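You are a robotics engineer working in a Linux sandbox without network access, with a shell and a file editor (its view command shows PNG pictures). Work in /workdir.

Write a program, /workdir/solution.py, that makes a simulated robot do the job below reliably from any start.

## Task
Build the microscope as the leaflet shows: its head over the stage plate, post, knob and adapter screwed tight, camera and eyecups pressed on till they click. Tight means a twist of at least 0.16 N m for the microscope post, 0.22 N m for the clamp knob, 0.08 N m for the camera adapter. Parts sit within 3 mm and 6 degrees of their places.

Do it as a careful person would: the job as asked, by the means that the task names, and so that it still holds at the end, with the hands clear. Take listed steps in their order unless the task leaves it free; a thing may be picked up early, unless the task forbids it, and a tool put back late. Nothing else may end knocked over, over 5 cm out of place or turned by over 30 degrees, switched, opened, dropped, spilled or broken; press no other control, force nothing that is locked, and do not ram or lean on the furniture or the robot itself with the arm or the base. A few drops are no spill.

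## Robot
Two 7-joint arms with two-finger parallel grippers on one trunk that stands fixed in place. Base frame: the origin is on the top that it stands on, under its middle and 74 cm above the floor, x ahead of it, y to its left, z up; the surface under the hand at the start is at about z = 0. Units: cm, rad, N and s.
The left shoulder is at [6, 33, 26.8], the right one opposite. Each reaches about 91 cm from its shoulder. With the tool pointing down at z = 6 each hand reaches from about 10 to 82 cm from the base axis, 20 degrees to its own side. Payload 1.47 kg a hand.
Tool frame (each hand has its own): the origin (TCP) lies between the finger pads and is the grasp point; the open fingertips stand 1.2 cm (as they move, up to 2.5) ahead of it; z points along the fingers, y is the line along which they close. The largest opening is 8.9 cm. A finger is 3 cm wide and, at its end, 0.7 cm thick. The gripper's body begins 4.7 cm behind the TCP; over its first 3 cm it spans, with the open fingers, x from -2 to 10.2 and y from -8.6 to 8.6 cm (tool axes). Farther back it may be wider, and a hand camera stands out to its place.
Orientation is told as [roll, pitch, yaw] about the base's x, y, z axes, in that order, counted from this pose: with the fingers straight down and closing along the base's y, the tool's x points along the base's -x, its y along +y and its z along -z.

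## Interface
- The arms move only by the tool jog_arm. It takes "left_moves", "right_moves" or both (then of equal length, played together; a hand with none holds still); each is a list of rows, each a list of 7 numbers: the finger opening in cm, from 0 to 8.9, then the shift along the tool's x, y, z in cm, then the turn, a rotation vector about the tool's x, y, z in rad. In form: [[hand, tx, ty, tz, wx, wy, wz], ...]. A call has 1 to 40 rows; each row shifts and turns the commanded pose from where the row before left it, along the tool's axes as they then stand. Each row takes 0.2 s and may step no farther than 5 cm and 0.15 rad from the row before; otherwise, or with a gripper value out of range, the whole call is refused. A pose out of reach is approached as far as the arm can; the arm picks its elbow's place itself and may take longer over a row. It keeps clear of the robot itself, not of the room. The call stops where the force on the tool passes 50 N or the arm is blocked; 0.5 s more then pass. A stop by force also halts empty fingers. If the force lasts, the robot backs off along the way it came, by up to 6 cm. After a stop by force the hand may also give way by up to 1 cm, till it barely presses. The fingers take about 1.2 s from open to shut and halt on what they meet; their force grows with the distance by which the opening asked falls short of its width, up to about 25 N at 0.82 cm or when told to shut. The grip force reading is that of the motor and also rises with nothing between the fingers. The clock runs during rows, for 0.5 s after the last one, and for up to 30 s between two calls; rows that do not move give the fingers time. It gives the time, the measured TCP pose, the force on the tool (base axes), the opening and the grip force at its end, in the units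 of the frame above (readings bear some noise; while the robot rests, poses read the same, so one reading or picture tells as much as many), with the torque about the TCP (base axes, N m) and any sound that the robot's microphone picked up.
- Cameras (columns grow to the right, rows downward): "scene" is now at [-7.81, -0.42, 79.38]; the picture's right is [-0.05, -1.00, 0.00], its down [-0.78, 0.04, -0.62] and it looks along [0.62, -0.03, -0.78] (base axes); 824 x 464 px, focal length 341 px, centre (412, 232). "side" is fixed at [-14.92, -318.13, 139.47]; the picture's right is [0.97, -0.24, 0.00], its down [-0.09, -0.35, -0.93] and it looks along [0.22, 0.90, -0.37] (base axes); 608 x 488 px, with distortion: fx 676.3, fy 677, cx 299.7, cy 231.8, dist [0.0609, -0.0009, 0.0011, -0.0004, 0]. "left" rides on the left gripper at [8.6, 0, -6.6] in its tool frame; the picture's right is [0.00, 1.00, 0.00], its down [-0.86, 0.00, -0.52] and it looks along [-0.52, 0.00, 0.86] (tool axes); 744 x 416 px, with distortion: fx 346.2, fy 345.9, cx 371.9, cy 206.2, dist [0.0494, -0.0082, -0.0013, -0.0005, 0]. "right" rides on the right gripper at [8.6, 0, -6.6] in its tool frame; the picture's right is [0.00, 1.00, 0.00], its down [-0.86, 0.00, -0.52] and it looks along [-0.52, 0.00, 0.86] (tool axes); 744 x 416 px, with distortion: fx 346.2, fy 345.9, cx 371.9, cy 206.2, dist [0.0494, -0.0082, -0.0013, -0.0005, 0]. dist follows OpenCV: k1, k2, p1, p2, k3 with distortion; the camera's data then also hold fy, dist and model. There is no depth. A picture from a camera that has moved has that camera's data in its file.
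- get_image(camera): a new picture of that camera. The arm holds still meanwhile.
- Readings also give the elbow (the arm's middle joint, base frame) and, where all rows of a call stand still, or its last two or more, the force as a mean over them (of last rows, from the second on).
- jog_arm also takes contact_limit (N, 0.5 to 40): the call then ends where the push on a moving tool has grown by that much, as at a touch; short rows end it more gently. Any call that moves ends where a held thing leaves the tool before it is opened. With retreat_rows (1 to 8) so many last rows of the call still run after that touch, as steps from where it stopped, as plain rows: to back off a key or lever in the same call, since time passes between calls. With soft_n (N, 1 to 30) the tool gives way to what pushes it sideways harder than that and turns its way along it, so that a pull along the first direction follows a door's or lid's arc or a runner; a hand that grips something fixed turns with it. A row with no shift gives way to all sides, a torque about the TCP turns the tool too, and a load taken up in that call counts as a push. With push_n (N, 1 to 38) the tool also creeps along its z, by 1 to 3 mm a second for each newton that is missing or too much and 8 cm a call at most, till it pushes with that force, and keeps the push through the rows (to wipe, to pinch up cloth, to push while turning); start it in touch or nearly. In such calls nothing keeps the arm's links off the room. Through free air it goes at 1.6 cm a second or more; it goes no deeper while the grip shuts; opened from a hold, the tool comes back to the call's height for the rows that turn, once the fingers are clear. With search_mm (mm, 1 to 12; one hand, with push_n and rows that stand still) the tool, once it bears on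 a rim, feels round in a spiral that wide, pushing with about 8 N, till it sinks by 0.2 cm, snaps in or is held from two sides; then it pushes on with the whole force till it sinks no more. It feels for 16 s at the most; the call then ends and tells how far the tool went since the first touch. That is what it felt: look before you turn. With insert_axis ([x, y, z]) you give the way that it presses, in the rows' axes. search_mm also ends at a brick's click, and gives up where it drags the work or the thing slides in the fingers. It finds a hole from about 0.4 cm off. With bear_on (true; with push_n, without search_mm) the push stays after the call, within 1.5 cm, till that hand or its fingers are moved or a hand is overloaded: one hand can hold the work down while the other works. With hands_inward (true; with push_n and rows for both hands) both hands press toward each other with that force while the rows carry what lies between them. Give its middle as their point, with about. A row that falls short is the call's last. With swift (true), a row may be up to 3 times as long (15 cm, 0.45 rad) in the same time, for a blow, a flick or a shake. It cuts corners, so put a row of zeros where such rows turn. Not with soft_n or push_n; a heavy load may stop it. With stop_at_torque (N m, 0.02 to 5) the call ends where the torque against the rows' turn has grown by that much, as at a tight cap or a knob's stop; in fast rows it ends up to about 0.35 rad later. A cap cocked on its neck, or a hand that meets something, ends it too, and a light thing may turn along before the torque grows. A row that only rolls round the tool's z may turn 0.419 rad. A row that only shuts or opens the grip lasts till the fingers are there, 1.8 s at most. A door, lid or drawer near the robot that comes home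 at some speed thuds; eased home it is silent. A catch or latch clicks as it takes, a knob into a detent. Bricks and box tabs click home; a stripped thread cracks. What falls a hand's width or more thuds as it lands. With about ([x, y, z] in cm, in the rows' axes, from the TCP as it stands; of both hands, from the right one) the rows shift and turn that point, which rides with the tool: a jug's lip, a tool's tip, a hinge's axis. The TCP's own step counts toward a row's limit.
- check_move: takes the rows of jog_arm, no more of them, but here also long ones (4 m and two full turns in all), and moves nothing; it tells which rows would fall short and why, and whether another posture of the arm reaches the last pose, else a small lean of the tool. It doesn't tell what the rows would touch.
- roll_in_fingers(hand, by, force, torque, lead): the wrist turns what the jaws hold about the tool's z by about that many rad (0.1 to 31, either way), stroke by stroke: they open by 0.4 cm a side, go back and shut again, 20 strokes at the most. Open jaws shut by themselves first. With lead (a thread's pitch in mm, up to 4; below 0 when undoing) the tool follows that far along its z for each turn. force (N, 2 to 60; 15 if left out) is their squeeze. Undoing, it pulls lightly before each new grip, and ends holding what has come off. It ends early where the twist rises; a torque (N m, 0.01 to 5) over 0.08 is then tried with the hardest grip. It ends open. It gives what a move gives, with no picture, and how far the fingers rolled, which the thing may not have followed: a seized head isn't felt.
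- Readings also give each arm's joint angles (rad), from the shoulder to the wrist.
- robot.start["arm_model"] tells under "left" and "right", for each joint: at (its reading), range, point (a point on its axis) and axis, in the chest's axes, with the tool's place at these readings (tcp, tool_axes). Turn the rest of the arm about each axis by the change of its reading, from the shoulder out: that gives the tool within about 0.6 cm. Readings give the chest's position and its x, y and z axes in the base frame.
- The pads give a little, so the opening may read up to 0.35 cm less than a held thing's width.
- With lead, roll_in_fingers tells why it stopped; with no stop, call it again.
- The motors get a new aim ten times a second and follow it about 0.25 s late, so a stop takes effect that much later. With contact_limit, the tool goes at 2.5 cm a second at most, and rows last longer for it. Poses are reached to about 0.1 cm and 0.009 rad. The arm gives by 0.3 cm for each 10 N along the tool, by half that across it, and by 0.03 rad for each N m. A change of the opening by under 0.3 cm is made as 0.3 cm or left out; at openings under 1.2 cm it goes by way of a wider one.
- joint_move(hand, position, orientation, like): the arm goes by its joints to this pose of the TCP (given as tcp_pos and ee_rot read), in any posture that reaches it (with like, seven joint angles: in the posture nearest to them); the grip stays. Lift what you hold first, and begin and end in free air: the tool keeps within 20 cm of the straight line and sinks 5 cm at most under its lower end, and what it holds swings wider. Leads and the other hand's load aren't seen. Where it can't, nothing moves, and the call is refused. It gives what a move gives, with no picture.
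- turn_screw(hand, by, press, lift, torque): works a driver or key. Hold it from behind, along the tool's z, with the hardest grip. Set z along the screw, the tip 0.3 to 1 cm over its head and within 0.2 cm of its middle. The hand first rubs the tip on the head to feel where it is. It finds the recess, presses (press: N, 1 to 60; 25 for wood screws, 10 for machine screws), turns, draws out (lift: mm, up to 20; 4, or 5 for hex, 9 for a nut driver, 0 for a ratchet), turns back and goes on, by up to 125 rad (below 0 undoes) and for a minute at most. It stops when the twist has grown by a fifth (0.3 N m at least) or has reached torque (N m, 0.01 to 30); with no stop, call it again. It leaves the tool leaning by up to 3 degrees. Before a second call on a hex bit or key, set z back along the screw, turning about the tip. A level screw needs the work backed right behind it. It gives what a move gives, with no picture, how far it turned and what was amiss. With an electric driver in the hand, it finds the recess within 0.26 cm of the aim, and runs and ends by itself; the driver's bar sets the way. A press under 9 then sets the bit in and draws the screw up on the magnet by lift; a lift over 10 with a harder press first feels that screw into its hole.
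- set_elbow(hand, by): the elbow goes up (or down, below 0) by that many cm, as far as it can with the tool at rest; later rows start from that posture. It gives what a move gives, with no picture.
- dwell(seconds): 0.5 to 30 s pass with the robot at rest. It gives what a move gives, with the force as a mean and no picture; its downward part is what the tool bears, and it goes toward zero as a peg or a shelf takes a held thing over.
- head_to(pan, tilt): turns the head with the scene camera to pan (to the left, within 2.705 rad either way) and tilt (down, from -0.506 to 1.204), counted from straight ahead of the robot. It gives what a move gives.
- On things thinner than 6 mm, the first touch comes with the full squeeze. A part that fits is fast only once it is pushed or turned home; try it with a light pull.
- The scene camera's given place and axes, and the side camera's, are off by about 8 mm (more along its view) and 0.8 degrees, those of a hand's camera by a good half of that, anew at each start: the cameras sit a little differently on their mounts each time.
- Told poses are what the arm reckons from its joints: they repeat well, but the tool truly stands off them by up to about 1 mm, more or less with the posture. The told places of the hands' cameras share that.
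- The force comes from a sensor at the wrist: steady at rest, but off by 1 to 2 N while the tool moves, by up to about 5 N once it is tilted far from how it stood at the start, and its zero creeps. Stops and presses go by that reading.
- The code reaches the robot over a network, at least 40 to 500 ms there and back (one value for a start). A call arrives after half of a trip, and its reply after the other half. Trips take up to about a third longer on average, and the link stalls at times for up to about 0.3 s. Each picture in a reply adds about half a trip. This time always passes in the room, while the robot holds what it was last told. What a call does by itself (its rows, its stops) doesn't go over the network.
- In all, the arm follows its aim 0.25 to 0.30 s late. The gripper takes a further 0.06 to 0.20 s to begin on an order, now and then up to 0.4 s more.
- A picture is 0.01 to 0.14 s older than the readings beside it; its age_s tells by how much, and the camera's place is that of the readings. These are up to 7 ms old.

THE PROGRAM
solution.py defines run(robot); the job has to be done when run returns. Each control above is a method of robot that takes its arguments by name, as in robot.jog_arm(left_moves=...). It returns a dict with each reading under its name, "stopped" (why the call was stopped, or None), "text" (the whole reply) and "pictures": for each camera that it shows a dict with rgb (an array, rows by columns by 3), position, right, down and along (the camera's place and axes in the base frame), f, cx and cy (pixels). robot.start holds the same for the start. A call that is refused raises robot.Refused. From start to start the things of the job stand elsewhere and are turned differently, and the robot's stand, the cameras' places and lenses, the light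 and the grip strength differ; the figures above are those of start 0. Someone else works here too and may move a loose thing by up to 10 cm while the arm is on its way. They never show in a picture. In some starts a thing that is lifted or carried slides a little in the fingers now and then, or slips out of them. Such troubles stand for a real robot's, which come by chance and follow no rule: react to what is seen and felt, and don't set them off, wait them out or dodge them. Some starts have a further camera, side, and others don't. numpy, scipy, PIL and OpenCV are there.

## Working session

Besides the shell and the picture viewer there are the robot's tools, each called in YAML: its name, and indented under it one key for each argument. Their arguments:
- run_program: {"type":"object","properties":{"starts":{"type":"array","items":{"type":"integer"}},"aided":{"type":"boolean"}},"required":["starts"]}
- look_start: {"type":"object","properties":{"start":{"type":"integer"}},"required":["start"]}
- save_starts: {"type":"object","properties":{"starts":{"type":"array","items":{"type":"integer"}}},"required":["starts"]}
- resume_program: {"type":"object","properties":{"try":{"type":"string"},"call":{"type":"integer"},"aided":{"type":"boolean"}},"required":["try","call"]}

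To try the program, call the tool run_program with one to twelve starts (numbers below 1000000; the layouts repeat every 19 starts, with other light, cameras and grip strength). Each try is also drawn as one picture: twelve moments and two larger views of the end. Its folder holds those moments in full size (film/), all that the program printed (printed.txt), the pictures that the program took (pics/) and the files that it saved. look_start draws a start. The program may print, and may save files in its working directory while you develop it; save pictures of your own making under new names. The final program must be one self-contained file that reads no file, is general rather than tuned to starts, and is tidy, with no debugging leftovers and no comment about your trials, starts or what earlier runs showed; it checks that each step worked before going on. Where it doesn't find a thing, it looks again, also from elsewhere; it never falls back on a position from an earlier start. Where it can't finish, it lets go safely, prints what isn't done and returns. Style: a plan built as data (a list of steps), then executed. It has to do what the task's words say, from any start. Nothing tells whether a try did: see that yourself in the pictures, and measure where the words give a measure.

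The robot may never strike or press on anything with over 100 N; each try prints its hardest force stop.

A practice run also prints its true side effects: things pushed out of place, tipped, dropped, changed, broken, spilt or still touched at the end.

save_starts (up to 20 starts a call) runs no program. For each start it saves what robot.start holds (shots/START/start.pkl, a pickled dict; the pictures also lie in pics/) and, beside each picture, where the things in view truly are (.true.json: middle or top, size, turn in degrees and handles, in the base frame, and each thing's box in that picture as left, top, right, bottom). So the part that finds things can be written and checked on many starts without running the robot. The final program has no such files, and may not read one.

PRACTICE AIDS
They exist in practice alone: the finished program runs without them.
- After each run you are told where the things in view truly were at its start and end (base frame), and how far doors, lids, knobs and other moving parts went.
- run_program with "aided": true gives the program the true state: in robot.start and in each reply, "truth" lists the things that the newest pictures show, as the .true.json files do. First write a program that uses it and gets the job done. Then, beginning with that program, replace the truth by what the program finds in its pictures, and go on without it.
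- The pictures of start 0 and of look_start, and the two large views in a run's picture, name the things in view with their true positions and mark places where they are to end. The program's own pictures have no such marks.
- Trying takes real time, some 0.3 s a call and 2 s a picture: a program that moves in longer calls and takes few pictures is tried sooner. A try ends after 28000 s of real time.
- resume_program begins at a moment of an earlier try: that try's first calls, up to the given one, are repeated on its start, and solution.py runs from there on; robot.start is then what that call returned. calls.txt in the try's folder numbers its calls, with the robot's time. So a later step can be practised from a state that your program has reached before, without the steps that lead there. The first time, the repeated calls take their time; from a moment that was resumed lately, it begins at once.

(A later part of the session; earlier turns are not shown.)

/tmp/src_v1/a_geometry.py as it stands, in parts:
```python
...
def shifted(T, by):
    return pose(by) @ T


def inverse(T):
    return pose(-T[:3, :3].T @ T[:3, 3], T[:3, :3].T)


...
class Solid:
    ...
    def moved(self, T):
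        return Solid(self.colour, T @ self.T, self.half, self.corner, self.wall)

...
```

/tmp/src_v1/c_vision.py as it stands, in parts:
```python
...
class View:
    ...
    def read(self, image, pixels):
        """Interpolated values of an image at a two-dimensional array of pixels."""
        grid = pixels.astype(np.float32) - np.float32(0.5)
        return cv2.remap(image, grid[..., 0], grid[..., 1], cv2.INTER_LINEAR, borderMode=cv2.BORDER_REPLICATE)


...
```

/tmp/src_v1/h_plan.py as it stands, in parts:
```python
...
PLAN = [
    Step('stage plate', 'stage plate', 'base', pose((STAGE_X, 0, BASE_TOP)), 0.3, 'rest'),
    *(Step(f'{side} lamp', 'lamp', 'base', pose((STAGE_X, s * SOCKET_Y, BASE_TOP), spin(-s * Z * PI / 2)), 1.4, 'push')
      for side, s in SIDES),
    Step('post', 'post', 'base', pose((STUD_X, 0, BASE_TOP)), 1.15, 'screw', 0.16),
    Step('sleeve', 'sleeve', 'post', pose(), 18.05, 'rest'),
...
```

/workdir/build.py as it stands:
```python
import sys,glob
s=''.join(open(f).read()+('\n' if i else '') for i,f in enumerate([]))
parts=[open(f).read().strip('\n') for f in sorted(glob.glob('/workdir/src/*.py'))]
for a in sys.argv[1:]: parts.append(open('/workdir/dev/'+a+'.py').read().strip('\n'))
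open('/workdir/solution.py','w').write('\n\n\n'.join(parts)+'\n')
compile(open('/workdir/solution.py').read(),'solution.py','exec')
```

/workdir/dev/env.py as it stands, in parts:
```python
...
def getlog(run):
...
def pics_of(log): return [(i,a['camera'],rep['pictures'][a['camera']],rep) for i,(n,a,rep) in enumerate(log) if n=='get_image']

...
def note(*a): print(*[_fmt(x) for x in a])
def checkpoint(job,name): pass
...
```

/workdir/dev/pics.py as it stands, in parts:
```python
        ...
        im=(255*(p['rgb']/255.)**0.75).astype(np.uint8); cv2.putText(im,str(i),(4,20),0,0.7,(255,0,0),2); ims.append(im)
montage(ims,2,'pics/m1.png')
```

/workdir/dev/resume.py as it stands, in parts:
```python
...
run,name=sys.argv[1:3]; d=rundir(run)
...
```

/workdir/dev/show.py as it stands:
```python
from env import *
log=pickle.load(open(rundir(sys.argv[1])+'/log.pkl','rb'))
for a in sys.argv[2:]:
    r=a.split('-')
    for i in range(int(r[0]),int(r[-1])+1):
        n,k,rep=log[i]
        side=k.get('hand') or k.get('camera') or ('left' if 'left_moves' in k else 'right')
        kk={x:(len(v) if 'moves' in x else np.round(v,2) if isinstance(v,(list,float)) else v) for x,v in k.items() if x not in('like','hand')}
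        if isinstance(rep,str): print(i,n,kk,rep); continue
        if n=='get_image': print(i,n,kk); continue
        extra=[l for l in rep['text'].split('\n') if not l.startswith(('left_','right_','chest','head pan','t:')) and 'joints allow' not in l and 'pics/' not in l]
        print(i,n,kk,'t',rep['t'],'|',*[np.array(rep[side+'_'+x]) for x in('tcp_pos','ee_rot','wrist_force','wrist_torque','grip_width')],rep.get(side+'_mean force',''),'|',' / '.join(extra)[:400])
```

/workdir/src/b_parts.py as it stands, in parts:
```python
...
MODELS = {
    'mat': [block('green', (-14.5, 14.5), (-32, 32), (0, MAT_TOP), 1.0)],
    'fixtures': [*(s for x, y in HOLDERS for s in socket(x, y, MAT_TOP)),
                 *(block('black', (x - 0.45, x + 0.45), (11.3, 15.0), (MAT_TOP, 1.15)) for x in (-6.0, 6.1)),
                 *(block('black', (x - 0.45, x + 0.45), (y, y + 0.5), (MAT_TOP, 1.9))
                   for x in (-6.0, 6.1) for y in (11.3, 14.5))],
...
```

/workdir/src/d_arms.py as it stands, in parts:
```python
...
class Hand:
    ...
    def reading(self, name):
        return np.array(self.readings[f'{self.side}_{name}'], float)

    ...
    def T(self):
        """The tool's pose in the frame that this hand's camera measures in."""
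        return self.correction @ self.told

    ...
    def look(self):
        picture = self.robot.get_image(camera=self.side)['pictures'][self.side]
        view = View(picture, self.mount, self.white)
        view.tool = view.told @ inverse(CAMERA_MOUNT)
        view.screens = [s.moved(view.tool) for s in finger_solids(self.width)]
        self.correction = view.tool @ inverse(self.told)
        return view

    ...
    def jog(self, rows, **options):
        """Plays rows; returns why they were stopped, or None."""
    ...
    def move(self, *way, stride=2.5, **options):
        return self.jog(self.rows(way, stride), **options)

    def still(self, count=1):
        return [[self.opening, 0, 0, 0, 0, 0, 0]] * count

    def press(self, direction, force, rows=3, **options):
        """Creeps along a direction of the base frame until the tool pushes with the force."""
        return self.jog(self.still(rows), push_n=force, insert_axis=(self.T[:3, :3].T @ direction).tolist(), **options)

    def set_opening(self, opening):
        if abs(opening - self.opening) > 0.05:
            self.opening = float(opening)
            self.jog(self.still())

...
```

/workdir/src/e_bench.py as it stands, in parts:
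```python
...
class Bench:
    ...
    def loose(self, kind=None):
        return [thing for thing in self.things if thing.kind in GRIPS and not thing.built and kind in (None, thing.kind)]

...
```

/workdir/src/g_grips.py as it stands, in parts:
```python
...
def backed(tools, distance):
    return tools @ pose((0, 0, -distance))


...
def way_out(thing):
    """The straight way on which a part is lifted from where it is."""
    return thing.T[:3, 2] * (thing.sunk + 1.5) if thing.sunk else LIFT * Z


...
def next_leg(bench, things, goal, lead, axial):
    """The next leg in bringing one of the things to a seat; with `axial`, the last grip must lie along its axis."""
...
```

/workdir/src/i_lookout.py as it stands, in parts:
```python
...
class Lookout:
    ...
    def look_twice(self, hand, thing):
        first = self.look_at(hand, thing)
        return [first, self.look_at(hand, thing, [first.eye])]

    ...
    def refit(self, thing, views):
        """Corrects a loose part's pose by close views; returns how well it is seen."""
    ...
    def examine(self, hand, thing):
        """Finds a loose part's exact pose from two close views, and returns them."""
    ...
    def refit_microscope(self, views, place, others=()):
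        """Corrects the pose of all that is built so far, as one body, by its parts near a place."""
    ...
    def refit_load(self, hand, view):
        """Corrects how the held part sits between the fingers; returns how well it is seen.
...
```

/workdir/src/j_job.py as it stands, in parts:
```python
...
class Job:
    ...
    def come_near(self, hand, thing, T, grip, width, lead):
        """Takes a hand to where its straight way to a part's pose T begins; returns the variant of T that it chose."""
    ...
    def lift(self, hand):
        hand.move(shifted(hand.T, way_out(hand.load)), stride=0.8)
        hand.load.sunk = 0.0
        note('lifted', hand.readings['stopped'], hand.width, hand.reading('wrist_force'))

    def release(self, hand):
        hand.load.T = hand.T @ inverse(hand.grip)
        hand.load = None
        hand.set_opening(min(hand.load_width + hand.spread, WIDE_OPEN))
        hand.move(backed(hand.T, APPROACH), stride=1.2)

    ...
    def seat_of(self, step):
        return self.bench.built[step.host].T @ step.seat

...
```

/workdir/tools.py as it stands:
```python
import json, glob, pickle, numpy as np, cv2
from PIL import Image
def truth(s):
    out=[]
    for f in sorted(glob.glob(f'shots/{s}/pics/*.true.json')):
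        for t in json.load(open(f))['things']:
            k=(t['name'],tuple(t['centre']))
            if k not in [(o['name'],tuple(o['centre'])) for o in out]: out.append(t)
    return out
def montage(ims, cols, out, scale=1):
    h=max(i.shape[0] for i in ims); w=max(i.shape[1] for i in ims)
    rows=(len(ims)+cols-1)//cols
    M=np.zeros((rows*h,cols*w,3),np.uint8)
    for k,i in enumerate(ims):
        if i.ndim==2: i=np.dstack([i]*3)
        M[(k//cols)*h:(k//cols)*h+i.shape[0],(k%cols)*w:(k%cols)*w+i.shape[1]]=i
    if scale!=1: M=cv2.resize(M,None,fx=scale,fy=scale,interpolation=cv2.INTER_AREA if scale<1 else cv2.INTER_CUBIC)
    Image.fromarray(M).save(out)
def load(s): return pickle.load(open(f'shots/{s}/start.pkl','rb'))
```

View /workdir/runs/015_start23/film.png

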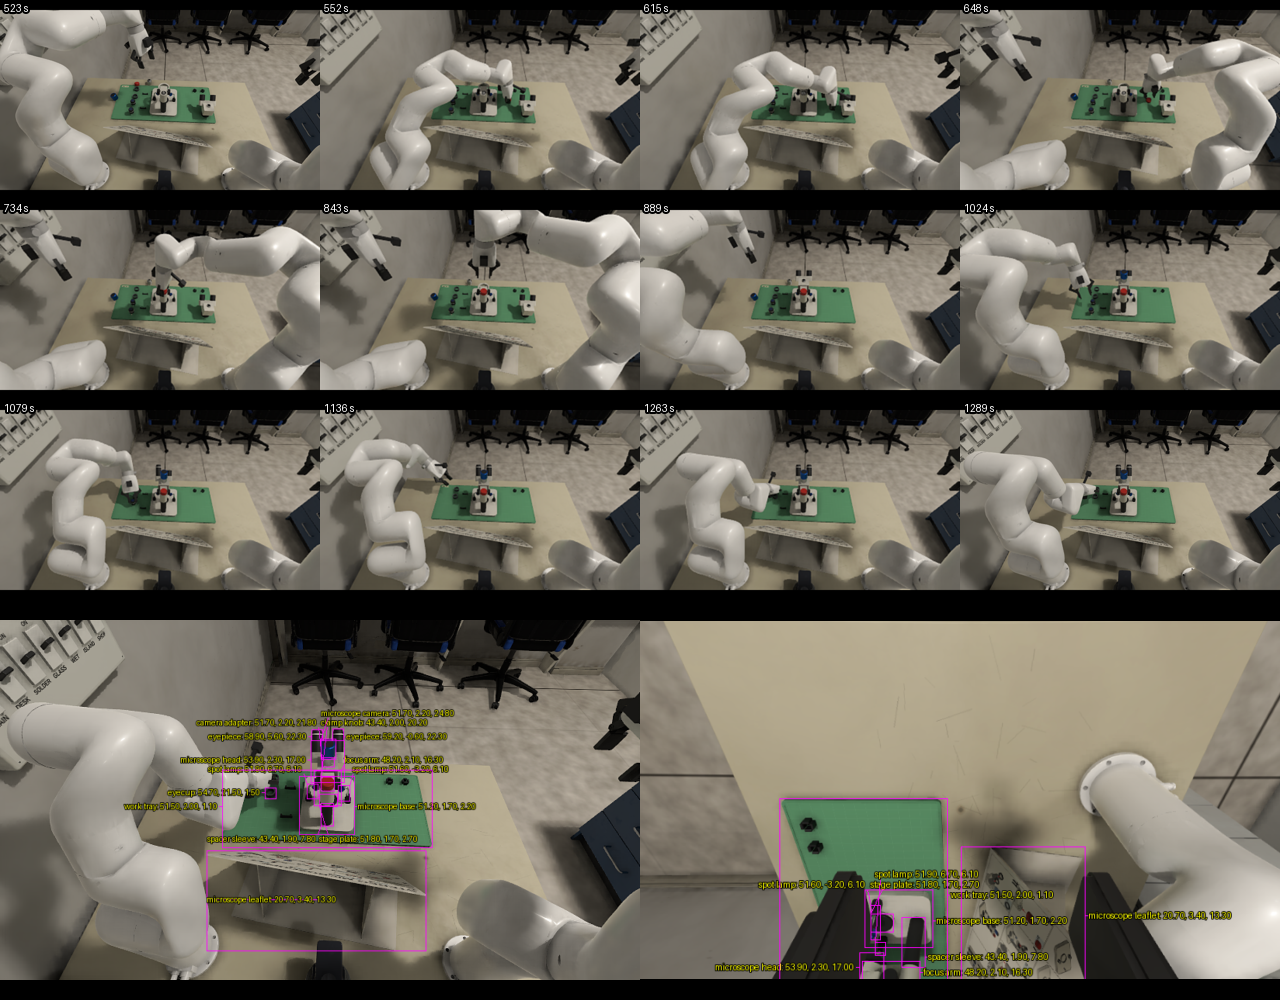

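```bash
cd /workdir && cat > dev/x2.py <<'E'
def go(job,name):
    step=[s for s in PLAN if name.startswith(s.name)][-1]; bench=job.bench; lk=job.lookout
    goal=job.seat_of(step); things=bench.loose('eyecup')
    leg=next_leg(bench,things,goal,goal[:3,2]*(step.depth+1.5),False); hand,thing,grip=leg.hand,leg.thing,leg.grip
    views=lk.examine(hand,thing)
    thing.T = job.come_near(hand, thing, thing.T, grip.T, grip.width, way_out(thing))
    view=hand.look(); lk.refit(thing,[view,view,views[-1]])
    tool=thing.T@grip.T
    hand.move(backed(tool,3.5),stride=1.0,contact_limit=6); hand.move(tool,stride=0.5,contact_limit=6)
    checkpoint(job,'left eyecup at')
    other=bench.other(hand)
    hand.look()
    for o in (3.6,3.3,3.0,2.7,2.4,2.0,0):
        hand.set_opening(o); hand.jog(hand.still(3)); note(o,hand.width,hand.reading('gripper_force'),hand.reading('wrist_force')); hand.look()
    hand.set_opening(4.8)
    for o in (3.5,3.4,3.3,3.2,3.1):
        hand.set_opening(o); hand.jog(hand.still(3)); note(o,hand.width,hand.reading('gripper_force'),hand.reading('wrist_force'))
        hand.move(shifted(tool,Z*1.0),stride=0.5); hand.look(); hand.move(tool,stride=0.3); hand.set_opening(4.8)
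E
python3 dev/resume.py 15 'left eyecup' x2
```

```text
015_start23 call 441 refused before 0 t 1099.6
```

resume_program:
  try: "015_start23"
  call: 441

```text
start 23: the program ran to its end; ended at 1169 s after 63 calls; force stops 0; side effects: none; picture: runs/016_start23/film.png
truly, at the start (base frame, cm): stage plate middle [45.2, 32.5, 1.1], turned 130.0 degrees; spot lamp middle [56.4, -23.5, 1.5], turned -53.0 degrees; spot lamp middle [65.9, -3.7, 1.5], turned -39.0 degrees; spacer sleeve middle [60.6, -13.8, 6.2], turned 102.0 degrees; focus arm middle [45.9, -13.5, 3.7], turned 90.0 degrees; microscope head middle [45.2, -24.2, 6.6], turned 90.0 degrees; eyepiece middle [41.5, 21.5, 3.2], turned 90.0 degrees; eyepiece middle [48.0, 21.5, 3.2], turned 90.0 degrees; microscope post middle [51.3, 15.2, 2.4], turned 90.0 degrees; clamp knob middle [67.1, 22.1, 1.4], turned 10.0 degrees; eyecup middle [54.7, 21.5, 1.5], turned 90.0 degrees; eyecup middle [61.5, 21.5, 1.5], turned 90.0 degrees; camera adapter middle [68.8, 13.1, 1.9], turned -106.0 degrees; microscope camera middle [53.1, 35.4, 2.3], turned -84.0 degrees; microscope leaflet middle [20.7, 3.4, 13.3], turned 82.0 degrees; microscope base middle [51.5, 2.0, 2.2], turned 90.0 degrees
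truly, at the end (base frame, cm): stage plate middle [51.8, 1.7, 2.7], turned 98.0 degrees; spot lamp middle [51.6, -3.2, 6.1], turned 88.0 degrees; spot lamp middle [51.9, 6.7, 6.1], turned -92.0 degrees; spacer sleeve middle [43.4, 1.9, 7.8], turned 144.0 degrees; focus arm middle [48.2, 2.1, 16.3], turned 92.0 degrees; microscope head middle [53.9, 2.3, 17.0], turned 93.0 degrees; eyepiece middle [58.9, 5.6, 22.3], turned -138.0 degrees; eyepiece middle [59.2, -0.6, 22.3], turned -175.0 degrees; clamp knob middle [43.4, 2.0, 20.2], turned -142.0 degrees; eyecup middle [54.7, 21.5, 1.5], turned 90.0 degrees; eyecup middle [61.5, 21.5, 1.5], turned 91.0 degrees; camera adapter middle [51.7, 2.2, 21.8], turned -118.0 degrees; microscope camera middle [51.7, 2.2, 24.8], turned -64.0 degrees; work tray middle [51.5, 2.0, 1.1], turned 90.0 degrees; microscope base middle [51.2, 1.7, 2.2], turned 88.0 degrees; microscope leaflet middle [20.7, 3.4, 13.3], turned 82.0 degrees
cpu 4
```

```bash
cd /workdir && cat runs/016_start23/notes.txt; python3 - <<'E'
exec(open('dev/env.py').read())
P=pics_of(getlog(16)); ims=[]
for i,c,p,r in P[3:]:
    im=(255*(p['rgb']/255.)**0.6).astype(np.uint8)[150:330,270:470].copy(); im=cv2.resize(im,None,fx=1.6,fy=1.6,interpolation=cv2.INTER_CUBIC); cv2.putText(im,str(i)+' %.2f'%r['left_grip_width'],(4,20),0,0.6,(255,0,0),2); ims.append(im)
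montage(ims,5,'pics/m1.png')
E
```

```text
[5] refit eyecup [ 0.06 -0.03  0.02] up [-0.01  0.02  1.  ] 0.44
[5] seek eyecup [[ 0.01 -0.01  1.  ] /  [61.55 21.52  0.79]] 0.43
[8] refit eyecup [-0.04  0.01 -0.05] up [0.   0.02 1.  ] 0.37
[10] == left eyecup at t 1116.50
[13] 3.60 3.56 0.1 [1.  0.2 0.6]
[16] 3.30 3.29 0.6 [-0.4 -0.9  0.9]
[19] 3.00 3.04 0.7 [ 0.6 -0.5  2.6]
[22] 2.70 2.73 2.6 [1.7 1.2 2.7]
[25] 2.40 2.57 2.4 [0.6 0.7 2.5]
[28] 2.00 2.17 5.4 [-0.2  1.2  3.4]
[31] 0 1.71 23.7 [0.2 1.2 3.2]
[35] 3.50 3.44 0.1 [ 0.6 -0.4 -0.8]
[41] 3.40 3.35 0.0 [ 0.1 -0.2 -1. ]
[47] 3.30 3.29 0.6 [ 0.2 -0.8 -0.9]
[53] 3.20 3.19 0.2 [ 0.3 -0.9 -0.8]
[59] 3.10 3.13 1.0 [ 0.  -0.3 -0.7]Traceback (most recent call last):
  File "<stdin>", line 4, in <module>
KeyError: 'left_grip_width'
```

View /workdir/pics/m1.png

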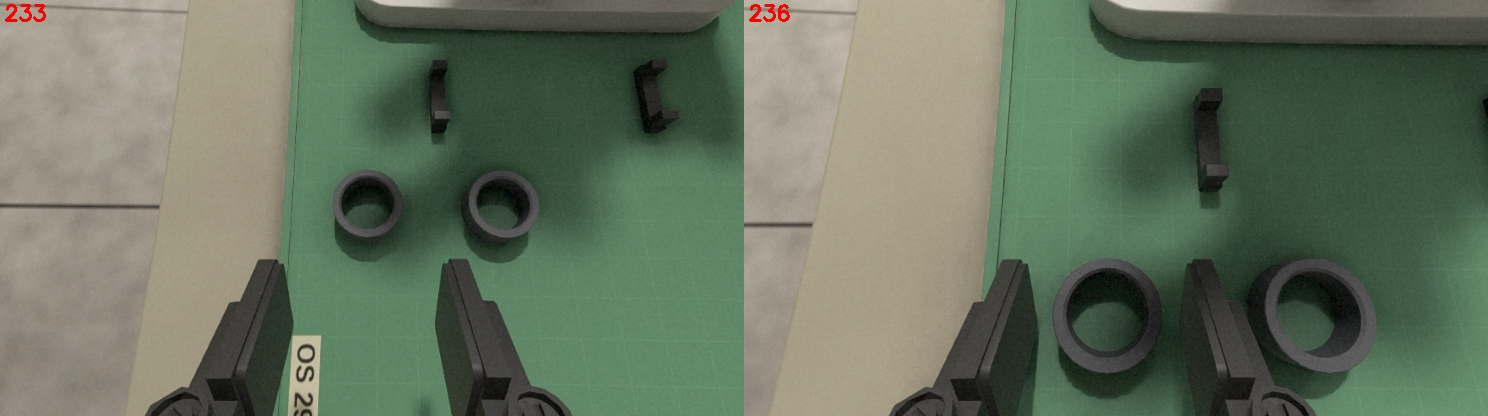

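```bash
cd /workdir && python3 - <<'E'
exec(open('dev/env.py').read())
L=getlog(16);P=pics_of(L); ims=[]
for i,c,p,r in P[3:]:
    im=(255*(p['rgb']/255.)**0.6).astype(np.uint8)[236:416,270:470].copy(); im=cv2.resize(im,None,fx=1.5,fy=1.5,interpolation=cv2.INTER_CUBIC); cv2.putText(im,str(i)+' %.2f'%L[i-1][2]['left_grip_width'],(4,20),0,0.6,(255,0,0),2); ims.append(im)
montage(ims,5,'pics/m1.png')
E
```

```text
(no output)
```

View /workdir/pics/m1.png

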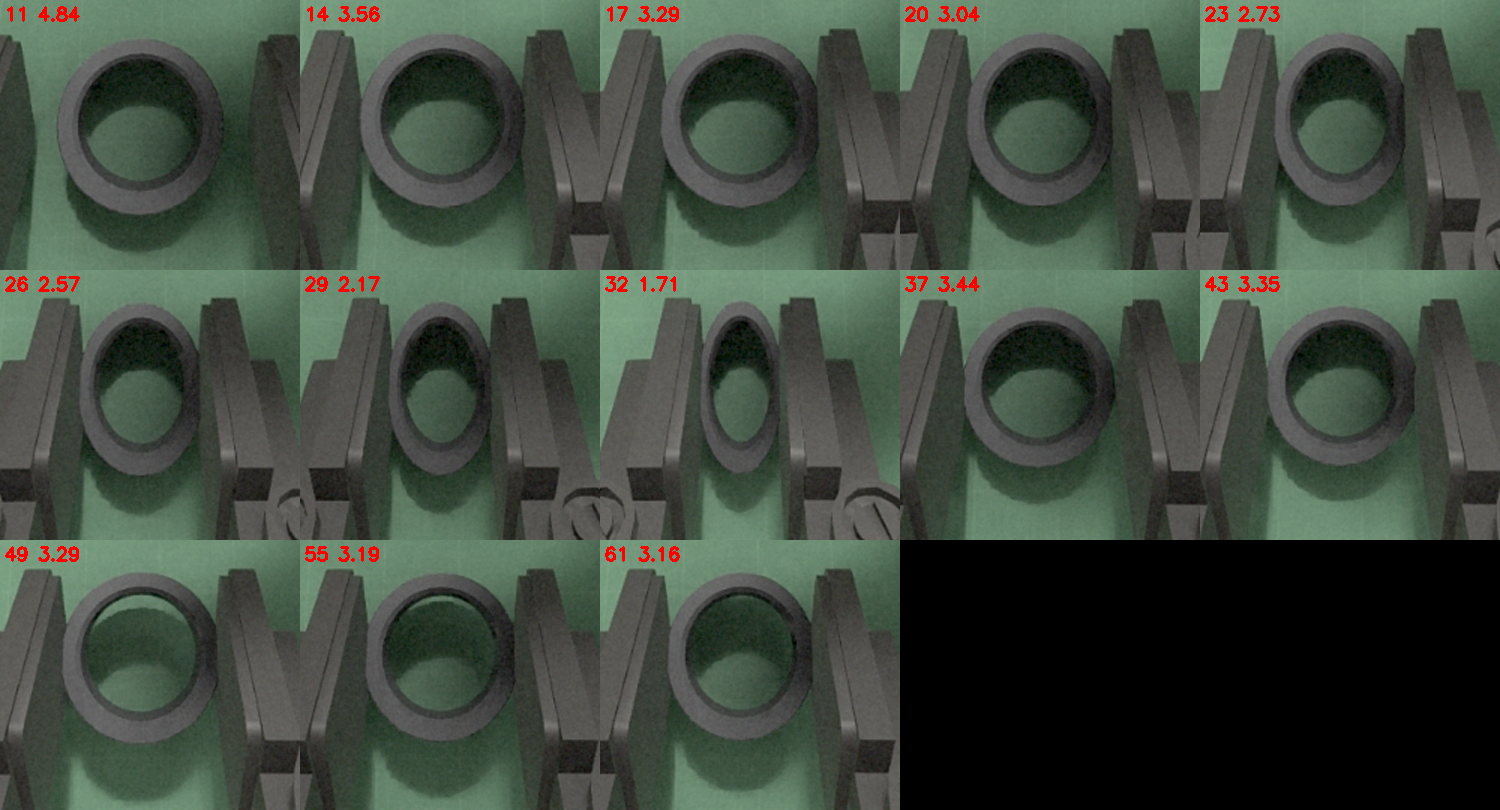

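```bash
cd /workdir && cat > dev/x2.py <<'E'
def go(job,name):
  bench=job.bench; lk=job.lookout
  for step,sq in zip(PLAN[-2:],(3.1,2.7)):
    goal=job.seat_of(step); things=bench.loose('eyecup')
    leg=next_leg(bench,things,goal,goal[:3,2]*(step.depth+1.5),False); hand,thing,grip=leg.hand,leg.thing,leg.grip
    views=lk.examine(hand,thing)
    thing.T = job.come_near(hand, thing, thing.T, grip.T, grip.width, way_out(thing))
    view=hand.look(); lk.refit(thing,[view,view,views[-1]])
    tool=thing.T@grip.T
    hand.move(backed(tool,3.5),stride=1.0,contact_limit=6); hand.move(tool,stride=0.5,contact_limit=6)
    hand.set_opening(sq); hand.load,hand.load_width,hand.grip=thing,hand.width,grip.held
    job.lift(hand)
    T=goal; lead=T[:3,2]*(step.depth+1.5)
    variant = inverse(goal) @ job.come_near(hand, thing, T, hand.grip, 3.44, lead)
    checkpoint(job, step.name + ' hover')
    view = hand.look(); lk.refit_load(hand, view)
    lk.refit_microscope([view], T[:3, 3] + lead, [s.moved(view.tool @ inverse(hand.grip)) for s in MODELS[thing.kind]])
    goal = job.seat_of(step) @ variant; axis = goal[:3, 2]
    tool=lambda h: shifted(goal,axis*h)@hand.grip
    def rep(tag): 
        d=inverse(goal)@hand.T@inverse(hand.grip); note(tag,(hand.readings['stopped'] or '')[:60],d[:3,3],hand.reading('wrist_force'),hand.width,hand.readings.pop('heard',''))
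    hand.move(tool(step.depth + 0.4), stride=0.5); rep('above'); hand.look()
    hand.move(tool(0), stride=0.2, contact_limit=2.5, soft_n=1.5); rep('insert'); hand.look()
    checkpoint(job, step.name + ' touch')
    hand.move(tool(-0.5), stride=0.1, contact_limit=4); rep('deeper'); hand.look()
    job.release(hand); hand.look()
    thing.T=goal; thing.built=True; bench.built[step.name]=thing
    checkpoint(job, step.name + ' released')
    lk.look_twice(hand,thing)
E
python3 dev/resume.py 15 'left eyecup' x2
```

```text
015_start23 call 441 refused before 0 t 1099.6
```

resume_program:
  try: "015_start23"
  call: 441

```text
start 23: the program ran to its end; ended at 1191 s after 62 calls; force stops 0; side effects: none; picture: runs/017_start23/film.png
truly, at the start (base frame, cm): stage plate middle [45.2, 32.5, 1.1], turned 130.0 degrees; spot lamp middle [56.4, -23.5, 1.5], turned -53.0 degrees; spot lamp middle [65.9, -3.7, 1.5], turned -39.0 degrees; spacer sleeve middle [60.6, -13.8, 6.2], turned 102.0 degrees; focus arm middle [45.9, -13.5, 3.7], turned 90.0 degrees; microscope head middle [45.2, -24.2, 6.6], turned 90.0 degrees; eyepiece middle [41.5, 21.5, 3.2], turned 90.0 degrees; eyepiece middle [48.0, 21.5, 3.2], turned 90.0 degrees; microscope post middle [51.3, 15.2, 2.4], turned 90.0 degrees; clamp knob middle [67.1, 22.1, 1.4], turned 10.0 degrees; eyecup middle [54.7, 21.5, 1.5], turned 90.0 degrees; eyecup middle [61.5, 21.5, 1.5], turned 90.0 degrees; camera adapter middle [68.8, 13.1, 1.9], turned -106.0 degrees; microscope camera middle [53.1, 35.4, 2.3], turned -84.0 degrees; microscope leaflet middle [20.7, 3.4, 13.3], turned 82.0 degrees; microscope base middle [51.5, 2.0, 2.2], turned 90.0 degrees
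truly, at the end (base frame, cm): stage plate middle [51.8, 1.7, 2.7], turned 98.0 degrees; spot lamp middle [51.6, -3.2, 6.1], turned 88.0 degrees; spot lamp middle [51.9, 6.7, 6.1], turned -92.0 degrees; spacer sleeve middle [43.4, 1.9, 7.8], turned 144.0 degrees; focus arm middle [48.2, 2.1, 16.3], turned 92.0 degrees; microscope head middle [53.9, 2.2, 17.0], turned 91.0 degrees; eyepiece middle [59.0, 5.4, 22.3], turned -140.0 degrees; eyepiece middle [59.1, -0.8, 22.3], turned -175.0 degrees; clamp knob middle [43.4, 2.0, 20.2], turned -142.0 degrees; eyecup middle [61.1, -0.7, 24.3], turned 127.0 degrees; eyecup middle [60.9, 20.6, 1.5], turned 93.0 degrees; camera adapter middle [51.7, 2.2, 21.8], turned -120.0 degrees; microscope camera middle [51.7, 2.2, 24.8], turned -66.0 degrees; microscope base middle [51.2, 1.8, 2.2], turned 88.0 degrees; work tray middle [51.5, 2.0, 1.1], turned 90.0 degrees
cpu 8
```

```bash
cd /workdir && cat runs/017_start23/notes.txt; cat > dev/crops.py <<'E'
# usage: crops.py RUN from to [x0 x1 y0 y1 scale cols]
from env import *
L=getlog(sys.argv[1]);P=pics_of(L); ims=[]; a,b=map(int,sys.argv[2:4]); x0,x1,y0,y1,k,cols=(list(map(float,sys.argv[4:10])) or [220,520,156,416,1,5])
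for i,c,p,r in P:
  if a<=i<=b:
    im=(255*(p['rgb']/255.)**0.6).astype(np.uint8)[int(y0):int(y1),int(x0):int(x1)].copy(); im=cv2.resize(im,None,fx=k,fy=k,interpolation=cv2.INTER_CUBIC); cv2.putText(im,str(i),(4,20),0,0.6,(255,0,0),2); ims.append(im)
montage(ims,int(cols),'pics/m1.png')
E
python3 dev/crops.py 17 10 200 220 520 116 416 1 5
```

```text
[5] refit eyecup [ 0.06 -0.02  0.01] up [-0.01  0.01  1.  ] 0.47
[8] refit eyecup [-0.06  0.01 -0.03] up [0.   0.02 1.  ] 0.41
[12] lifted None 3.13 [ 0.1 -0.2 -1.2]
[14] == left eyecup hover t 1124.10
[15] load eyecup [-1.1   0.09  1.19] [-0.   -0.04 -0.  ] sight 1.59 0.41
[15] microscope [0.03 0.   0.  ] -0.00 0.34
[16] above  [0.09 0.04 1.03] [ 0.3 -0.2 -0.6] 3.04 thud
[18] insert  [-0.04 -0.02 -0.02] [ 0.5 -0.2 -0.9] 3.04 
[19] == left eyecup touch t 1127.30
[20] deeper  [ 0.06 -0.01 -0.57] [ 0.3 -0.1 -1. ] 3.04 
[24] == left eyecup released t 1132.70
[36] refit eyecup [-0.15 -0.02 -0.06] up [ 0.01 -0.01  1.  ] 0.53
[40] refit eyecup [-0.14  0.03  0.12] up [-0. -0.  1.] 0.57
[44] lifted None 2.76 [-0.1 -0.9 -0.8]
[48] == right eyecup hover t 1176.80
[49] load eyecup [ 0.48 -0.02 -0.8 ] [-0.    0.13 -0.  ] sight -0.84 0.27
[49] microscope [-0.19 -0.06 -0.04] -0.01 0.27
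[50] above  [0.01 0.08 1.37] [ 4.5 -0.1  2.4] 3.35 
[52] insert stopped in row 3 (right hand): the force on the tool changed [0.15 0.12 1.48] [ 1.5 -0.8  0.8] 3.35 
[53] == right eyecup touch t 1179.90
[54] deeper stopped in row 6 (right hand): the force on the tool changed [0.17 0.05 1.46] [ 2.6 -1.   0.7] 3.35 
[58] == right eyecup released t 1184.80
```

View /workdir/pics/m1.png

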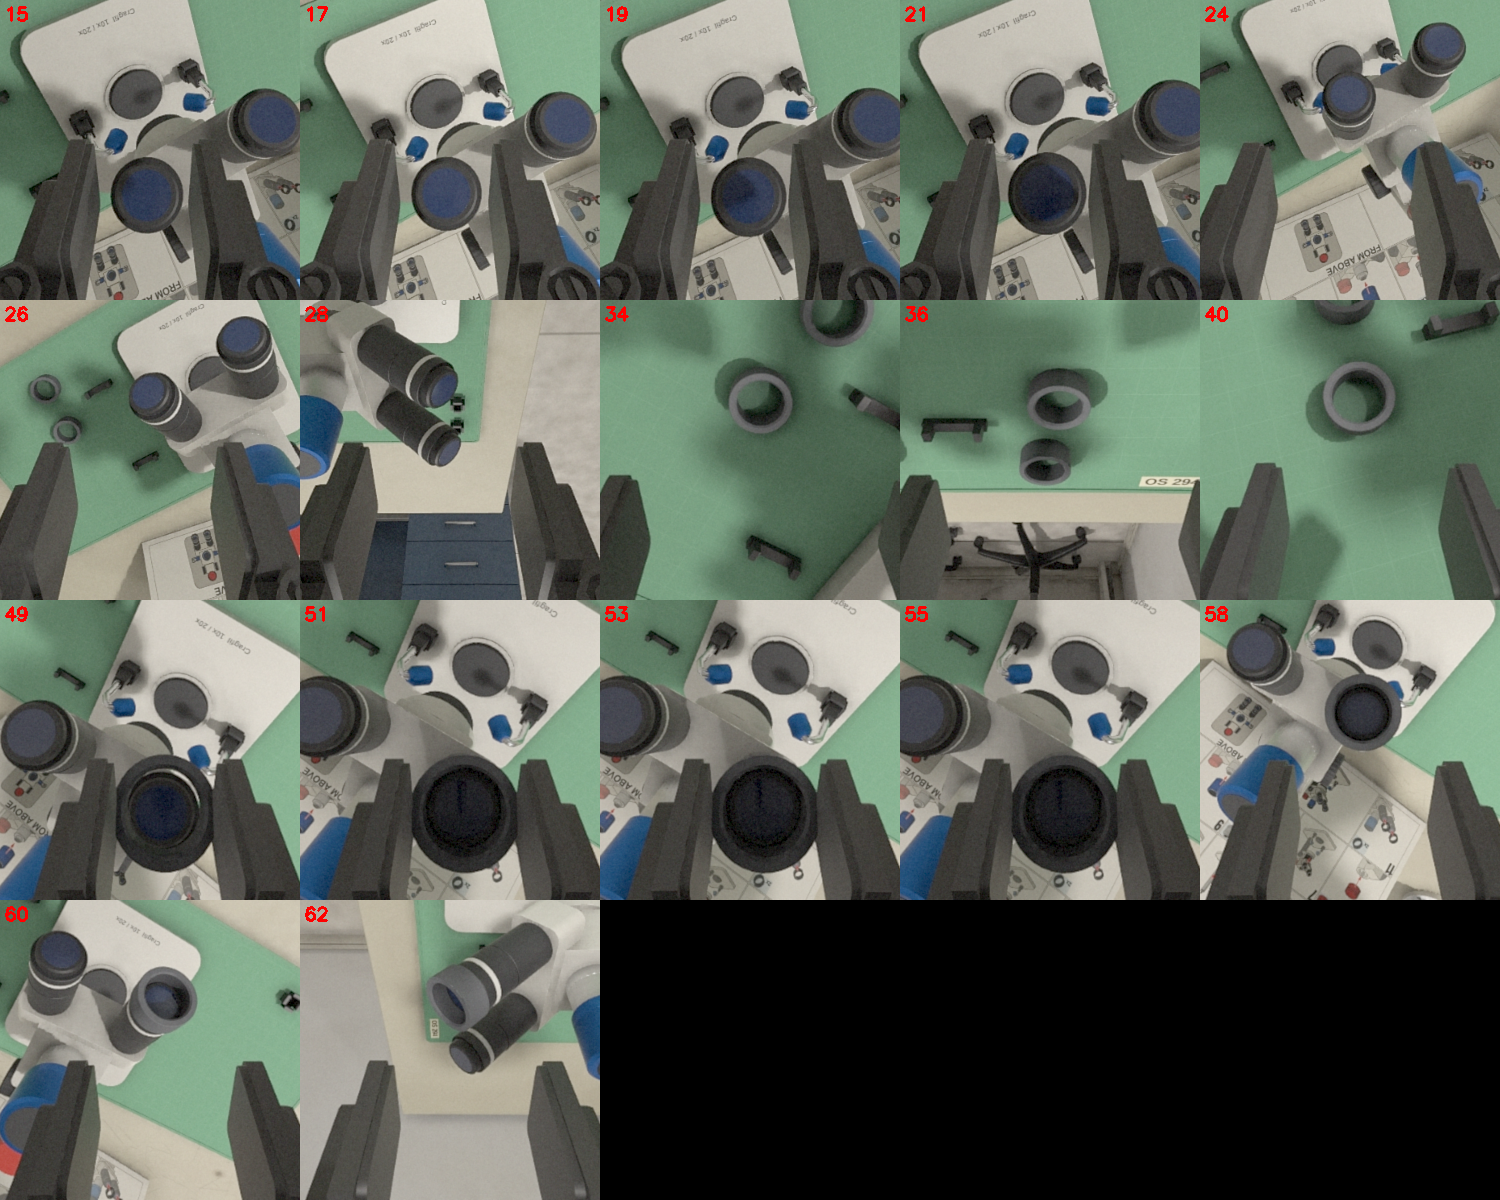

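```bash
cd /workdir && python3 dev/show.py 17 9-16 41-57; cat runs/017_start23/calls.txt | tail -64 | head -20
```

```text
9 jog_arm {'left_moves': 4, 'contact_limit': 6} t 1113.4 | [61.52 24.93  6.06] [0.03 0.8  1.59] [ 0.4 -0.1 -1. ] [-0.1   0.02 -0.07] 4.84  | 
10 jog_arm {'left_moves': 8, 'contact_limit': 6} t 1115.7 | [61.57 22.51  3.45] [0.03 0.8  1.6 ] [ 0.8 -0.6 -0.8] [-0.02  0.07 -0.11] 4.84  | 
11 jog_arm {'left_moves': 1} t 1117.0 | [61.63 22.57  3.56] [0.03 0.8  1.59] [ 1.1 -0.1  1.2] [-0.1  -0.05 -0.03] 3.13 [0.92, -0.25, 0.13] | 
12 jog_arm {'left_moves': 7} t 1119.0 | [61.57 22.56  8.47] [0.03 0.8  1.6 ] [ 0.1 -0.2 -1.2] [-0.11  0.   -0.05] 3.13  | 
13 joint_move {'position': array([61.59, 22.52, 34.46]), 'orientation': array([0.03, 0.8 , 1.6 ])} t 1121.4 | [61.63 22.52 34.4 ] [0.03 0.8  1.6 ] [ 0.4 -0.4 -0.9] [-0.05  0.03 -0.07] 3.07  | 
14 joint_move {'position': array([63.24,  6.32, 27.9 ]), 'orientation': array([0.37, 0.07, 2.83])} t 1124.1 | [63.31  6.32 27.82] [0.37 0.07 2.83] [ 0.4  0.  -0.8] [-0.04  0.04 -0.02] 3.04  | heard: thud
15 get_image {'camera': 'left'}
16 jog_arm {'left_moves': 1} t 1125.3 | [63.41  6.44 28.31] [0.36 0.11 2.85] [ 0.3 -0.2 -0.6] [-0.01  0.03 -0.04] 3.04  | 
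41 jog_arm {'right_moves': 4, 'contact_limit': 6} t 1163.8 | [51.19 22.39  6.22] [-0.    0.8   2.88] [ 0.  -0.6 -0.6] [ 0.07 -0.11  0.02] 4.87  | 
42 jog_arm {'right_moves': 7, 'contact_limit': 6} t 1165.9 | [53.6  21.78  3.85] [-0.    0.8   2.88] [ 0.  -0.8 -0.5] [ 0.08 -0.09  0.05] 4.87  | 
43 jog_arm {'right_moves': 1} t 1167.4 | [53.56 21.83  3.91] [-0.01  0.8   2.87] [-0.4 -1.4  1.6] [ 0.06 -0.15  0.03] 2.76 [-0.3, -1.11, 0.5] | 
44 jog_arm {'right_moves': 7} t 1169.4 | [53.55 21.77  8.75] [-0.    0.8   2.87] [-0.1 -0.9 -0.8] [ 0.08 -0.12  0.05] 2.76  | 
45 joint_move {'position': array([47.51, 21.79, 22.71]), 'orientation': array([-0.  ,  0.8 ,  2.87])} t 1172.1 | [47.56 21.78 22.62] [-0.01  0.8   2.87] [-0.2 -0.8 -0.7] [ 0.07 -0.13  0.04] 2.76  | 
46 joint_move {'position': array([55.67,  7.82, 29.08]), 'orientation': array([0.12, 0.21, 3.06])} t 1173.9 | [55.73  7.78 29.01] [0.12 0.21 3.05] [ 0.  -0.5 -0.8] [ 0.08 -0.08  0.  ] 2.76  | 
47 joint_move {'position': array([57.62, -0.85, 41.87]), 'orientation': array([-0.37,  0.07, -2.75])} t 1175.7 | [57.65 -0.81 41.86] [-0.37  0.07 -2.75] [-0.1 -0.6 -0.9] [ 0.16 -0.04 -0.03] 2.76  | 
48 joint_move {'position': array([63.62, -0.85, 27.87]), 'orientation': array([-0.37,  0.07, -2.75])} t 1176.8 | [63.63 -0.9  27.87] [-0.38  0.07 -2.75] [ 0.1 -0.4 -0.8] [ 0.14 -0.02  0.  ] 3.13  | 
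49 get_image {'camera': 'right'}
50 jog_arm {'right_moves': 4} t 1178.7 | [62.42 -1.02 26.73] [-0.37 -0.04 -2.71] [ 4.5 -0.1  2.4] [ 0.24 -0.18 -0.09] 3.35  | 
51 get_image {'camera': 'right'}
52 jog_arm {'right_moves': 8, 'contact_limit': np.float64(2.5), 'soft_n': np.float64(1.5)} t 1179.9 | [62.4  -1.11 26.74] [-0.37 -0.04 -2.71] [ 1.5 -0.8  0.8] [ 0.2  -0.09 -0.05] 3.35  | stopped in row 3 (right hand): the force on the tool changed by as much as was asked; the commanded pose now lies on the row's line, as far along as the tool got
53 get_image {'camera': 'right'}
54 jog_arm {'right_moves': 20, 'contact_limit': 4} t 1181.7 | [62.35 -1.11 26.75] [-0.37 -0.04 -2.71] [ 2.6 -1.   0.7] [ 0.18 -0.13 -0.06] 3.35  | stopped in row 6 (right hand): the force on the tool changed by as much as was asked; the commanded pose now lies on the row's line, as far along as the tool got
55 get_image {'camera': 'right'}
56 jog_arm {'right_moves': 1} t 1183.1 | [62.35 -1.06 26.66] [-0.37 -0.05 -2.71] [-0.4 -0.7 -0.6] [ 0.18 -0.08 -0.02] 4.15 [0.43, -0.86, -0.2] | 
57 jog_arm {'right_moves': 6} t 1184.8 | [63.33 -2.74 31.83] [-0.37 -0.04 -2.71] [-0.4 -0.5 -0.2] [ 0.13 -0.08 -0.04] 4.15  | right hand out of reach, approached as far as the arm can: row 5 (row 5: the arm is stretched; short by 0.4 cm and 0.0 rad)
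440 1099.6 s joint_move
441 1099.7 s get_image
442 1103.3 s joint_move
443 1104.3 s joint_move
444 1104.4 s get_image
445 1106.8 s joint_move
446 1106.9 s get_image
447 1108.5 s jog_arm
448 1111.2 s joint_move
449 1111.2 s get_image
450 1113.4 s jog_arm
451 1115.7 s jog_arm
452 1117.0 s jog_arm
453 1119.0 s jog_arm
454 1121.4 s joint_move
455 1124.1 s joint_move
456 1124.2 s get_image
457 1125.3 s jog_arm
458 1125.4 s get_image
459 1127.3 s jog_arm
```

```bash
cd /workdir && cat > dev/x2.py <<'E'
def go(job,name):
  bench=job.bench; lk=job.lookout
  for step,sq in zip(PLAN[-2:],(0,1.8)):
    goal=job.seat_of(step); things=bench.loose('eyecup')
    leg=next_leg(bench,things,goal,goal[:3,2]*(step.depth+1.5),False); hand,thing,grip=leg.hand,leg.thing,leg.grip
    views=lk.examine(hand,thing)
    thing.T = job.come_near(hand, thing, thing.T, grip.T, grip.width, way_out(thing))
    view=hand.look(); lk.refit(thing,[view,view,views[-1]])
    tool=thing.T@grip.T
    hand.move(backed(tool,3.5),stride=1.0,contact_limit=6); hand.move(tool,stride=0.5,contact_limit=6)
    hand.set_opening(sq); hand.load,hand.load_width,hand.grip=thing,hand.width,grip.held
    job.lift(hand); hand.look()
    T=goal; lead=T[:3,2]*(step.depth+4)
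    variant = inverse(goal) @ job.come_near(hand, thing, T, hand.grip, 3.44, lead)
    checkpoint(job, step.name + ' hover')
    view = hand.look()
    lk.refit_microscope([view], T[:3, 3] + lead, [s.moved(view.tool @ inverse(hand.grip)) for s in MODELS[thing.kind]])
    goal = job.seat_of(step) @ variant; axis = goal[:3, 2]
    tool=lambda h: shifted(goal,axis*h)@hand.grip
    def rep(tag): 
        d=inverse(goal)@hand.T@inverse(hand.grip); note(tag,(hand.readings['stopped'] or '')[:60],d[:3,3],hand.reading('wrist_force'),hand.width,hand.readings.pop('heard',''))
    for h in (4,3,2.2,1.5,1.0):
        hand.move(tool(h), stride=0.5,contact_limit=4); rep('above'); hand.jog(hand.still(5)); rep('still')
        if h in (2.2,1.0): hand.look()
    hand.move(tool(0), stride=0.2, contact_limit=2.5, soft_n=1.5); rep('insert'); hand.look()
    checkpoint(job, step.name + ' touch')
    for f in (3,6,9,12,16,20,25):
        hand.press(-axis,f,5); h=hand.readings.get('heard'); rep('press %d'%f)
        if h: break
    hand.look(); hand.load_width=3.44
    job.release(hand)
    thing.T=goal; thing.built=True; bench.built[step.name]=thing
    checkpoint(job, step.name + ' released')
    lk.look_twice(hand,thing)
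E
python3 dev/resume.py 15 'left eyecup' x2
```

```text
015_start23 call 441 refused before 0 t 1099.6
```

resume_program:
  try: "015_start23"
  call: 441

```text
start 23: the program ran to its end; ended at 1230 s after 89 calls; force stops 0; side effects: none; picture: runs/018_start23/film.png
truly, at the start (base frame, cm): stage plate middle [45.2, 32.5, 1.1], turned 130.0 degrees; spot lamp middle [56.4, -23.5, 1.5], turned -53.0 degrees; spot lamp middle [65.9, -3.7, 1.5], turned -39.0 degrees; spacer sleeve middle [60.6, -13.8, 6.2], turned 102.0 degrees; focus arm middle [45.9, -13.5, 3.7], turned 90.0 degrees; microscope head middle [45.2, -24.2, 6.6], turned 90.0 degrees; eyepiece middle [41.5, 21.5, 3.2], turned 90.0 degrees; eyepiece middle [48.0, 21.5, 3.2], turned 90.0 degrees; microscope post middle [51.3, 15.2, 2.4], turned 90.0 degrees; clamp knob middle [67.1, 22.1, 1.4], turned 10.0 degrees; eyecup middle [54.7, 21.5, 1.5], turned 90.0 degrees; eyecup middle [61.5, 21.5, 1.5], turned 90.0 degrees; camera adapter middle [68.8, 13.1, 1.9], turned -106.0 degrees; microscope camera middle [53.1, 35.4, 2.3], turned -84.0 degrees; microscope leaflet middle [20.7, 3.4, 13.3], turned 82.0 degrees; microscope base middle [51.5, 2.0, 2.2], turned 90.0 degrees
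truly, at the end (base frame, cm): stage plate middle [51.7, 1.7, 2.7], turned 99.0 degrees; spot lamp middle [51.5, -3.2, 6.1], turned 89.0 degrees; spot lamp middle [51.9, 6.7, 6.1], turned -91.0 degrees; spacer sleeve middle [43.3, 1.9, 7.8], turned 144.0 degrees; focus arm middle [48.2, 2.1, 16.3], turned 92.0 degrees; microscope head middle [53.8, 2.2, 17.0], turned 92.0 degrees; eyepiece middle [58.9, 5.5, 22.3], turned -139.0 degrees; eyepiece middle [59.0, -0.7, 22.3], turned -176.0 degrees; clamp knob middle [43.3, 1.9, 20.2], turned -142.0 degrees; eyecup middle [60.9, -0.6, 24.2], turned 131.0 degrees; eyecup middle [60.7, 5.5, 24.2], turned 141.0 degrees; camera adapter middle [51.6, 2.2, 21.8], turned -120.0 degrees; microscope camera middle [51.6, 2.2, 24.8], turned -66.0 degrees; microscope base middle [51.1, 1.7, 2.2], turned 89.0 degrees; work tray middle [51.5, 2.0, 1.1], turned 90.0 degrees
cpu 9
```

```bash
cd /workdir && cat runs/018_start23/notes.txt; python3 dev/crops.py 18 10 200 220 520 116 416 0.8 7
```

```text
[5] refit eyecup [ 0.04 -0.   -0.02] up [-0.02  0.01  1.  ] 0.45
[8] refit eyecup [-0.02  0.01  0.  ] up [0.   0.02 1.  ] 0.41
[12] lifted None 1.71 [ 0.2 -0.5 -0.9]
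[15] == left eyecup hover t 1125.00
[16] microscope [ 0.03 -0.    0.  ] -0.00 0.43
[17] above  [-0.1 -0.   4. ] [ 0.2  0.  -0.7] 1.71 snap
[18] still  [-0.1  -0.    4.01] [ 0.1 -0.3 -0.8] 1.71 
[19] above  [0.06 0.02 3.01] [ 0.2 -0.5 -0.7] 1.71 
[20] still  [0.06 0.02 3.01] [ 0.2 -0.3 -0.8] 1.71 
[21] above  [-0.03 -0.01  2.19] [ 0.6 -0.5 -0.9] 2.88 
[22] still  [-0.05 -0.01  2.19] [ 0.4 -0.4 -1.1] 3.32 
[24] above  [ 0.09 -0.    1.52] [ 0.4 -0.3 -0.8] 3.32 
[25] still  [ 0.07 -0.02  1.51] [ 0.5 -0.3 -1.1] 3.32 
[26] above  [-0.08  0.04  1.04] [ 0.3 -0.4 -1.1] 3.32 
[27] still  [-0.03  0.02  0.98] [ 0.5 -0.2 -1.1] 3.32 
[29] insert stopped in row 5 (left hand): the force on the tool changed  [-0.02  0.01  0.15] [ 1.5 -0.4  0.2] 3.32 
[30] == left eyecup touch t 1141.90
[31] press 3  [ 0.06 -0.04  0.1 ] [ 2.6 -0.3  2. ] 3.32 
[32] press 6  [ 0.12 -0.06  0.06] [5.  0.3 2.9] 3.32 
[33] press 9  [ 0.18 -0.11  0.02] [7.1 0.1 4.4] 3.32 
[34] press 12  [ 0.23 -0.11 -0.03] [11.1  0.   6.4] 3.32 
[35] press 16  [ 0.25 -0.14 -0.14] [13.  -0.7  8. ] 3.32 snap
[38] == left eyecup released t 1154.30
[50] refit eyecup [-0.17 -0.02 -0.1 ] up [ 0.01 -0.01  1.  ] 0.48
[54] refit eyecup [-0.13  0.    0.11] up [-0.01  0.01  1.  ] 0.56
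[58] lifted None 2.08 [-0.2 -0.8 -0.8]
[62] == right eyecup hover t 1197.30
[63] microscope [-0.12  0.23  0.02] 0.02 0.33
[64] above  [-0.    0.02  4.05] [-0.3 -0.9 -0.7] 2.08 
[65] still  [-0.02  0.03  4.04] [-0.2 -0.6 -0.8] 2.08 
[66] above  [-0.02 -0.01  2.99] [-0.1 -0.8 -0.9] 2.08 
[67] still  [-0.02  0.02  3.  ] [-0.3 -0.7 -0.7] 2.08 
[68] above  [0.02 0.   2.14] [-0.1 -0.6 -0.7] 3.04 
[69] still  [0.02 0.01 2.13] [-0.3 -0.6 -0.7] 3.32 
[71] above  [ 0.03 -0.02  1.53] [ 0.  -0.3 -1.1] 3.32 
[72] still  [ 0.   -0.01  1.52] [-0.1 -0.4 -0.7] 3.32 
[73] above  [ 0.01 -0.03  1.01] [-0.2 -0.6 -0.7] 3.32 
[74] still  [ 0.   -0.02  1.01] [-0.1 -0.6 -0.6] 3.32 
[76] insert stopped in row 5 (right hand): the force on the tool changed [ 0.07 -0.04  0.34] [ 0.6 -0.7  0.1] 3.32 
[77] == right eyecup touch t 1213.30
[78] press 3  [0.11 0.02 0.32] [ 2.7 -0.4  1.7] 3.32 
[79] press 6  [0.16 0.03 0.27] [ 5.  -0.5  3.4] 3.32 
[80] press 9  [0.21 0.1  0.2 ] [ 5.9 -1.4  5.2] 3.32 
[81] press 12  [0.31 0.15 0.17] [ 9.4 -1.   7.3] 3.32 
[82] press 16  [0.4  0.26 0.03] [12.1 -1.6 10.2] 3.32 snap
[85] == right eyecup released t 1225.30
```

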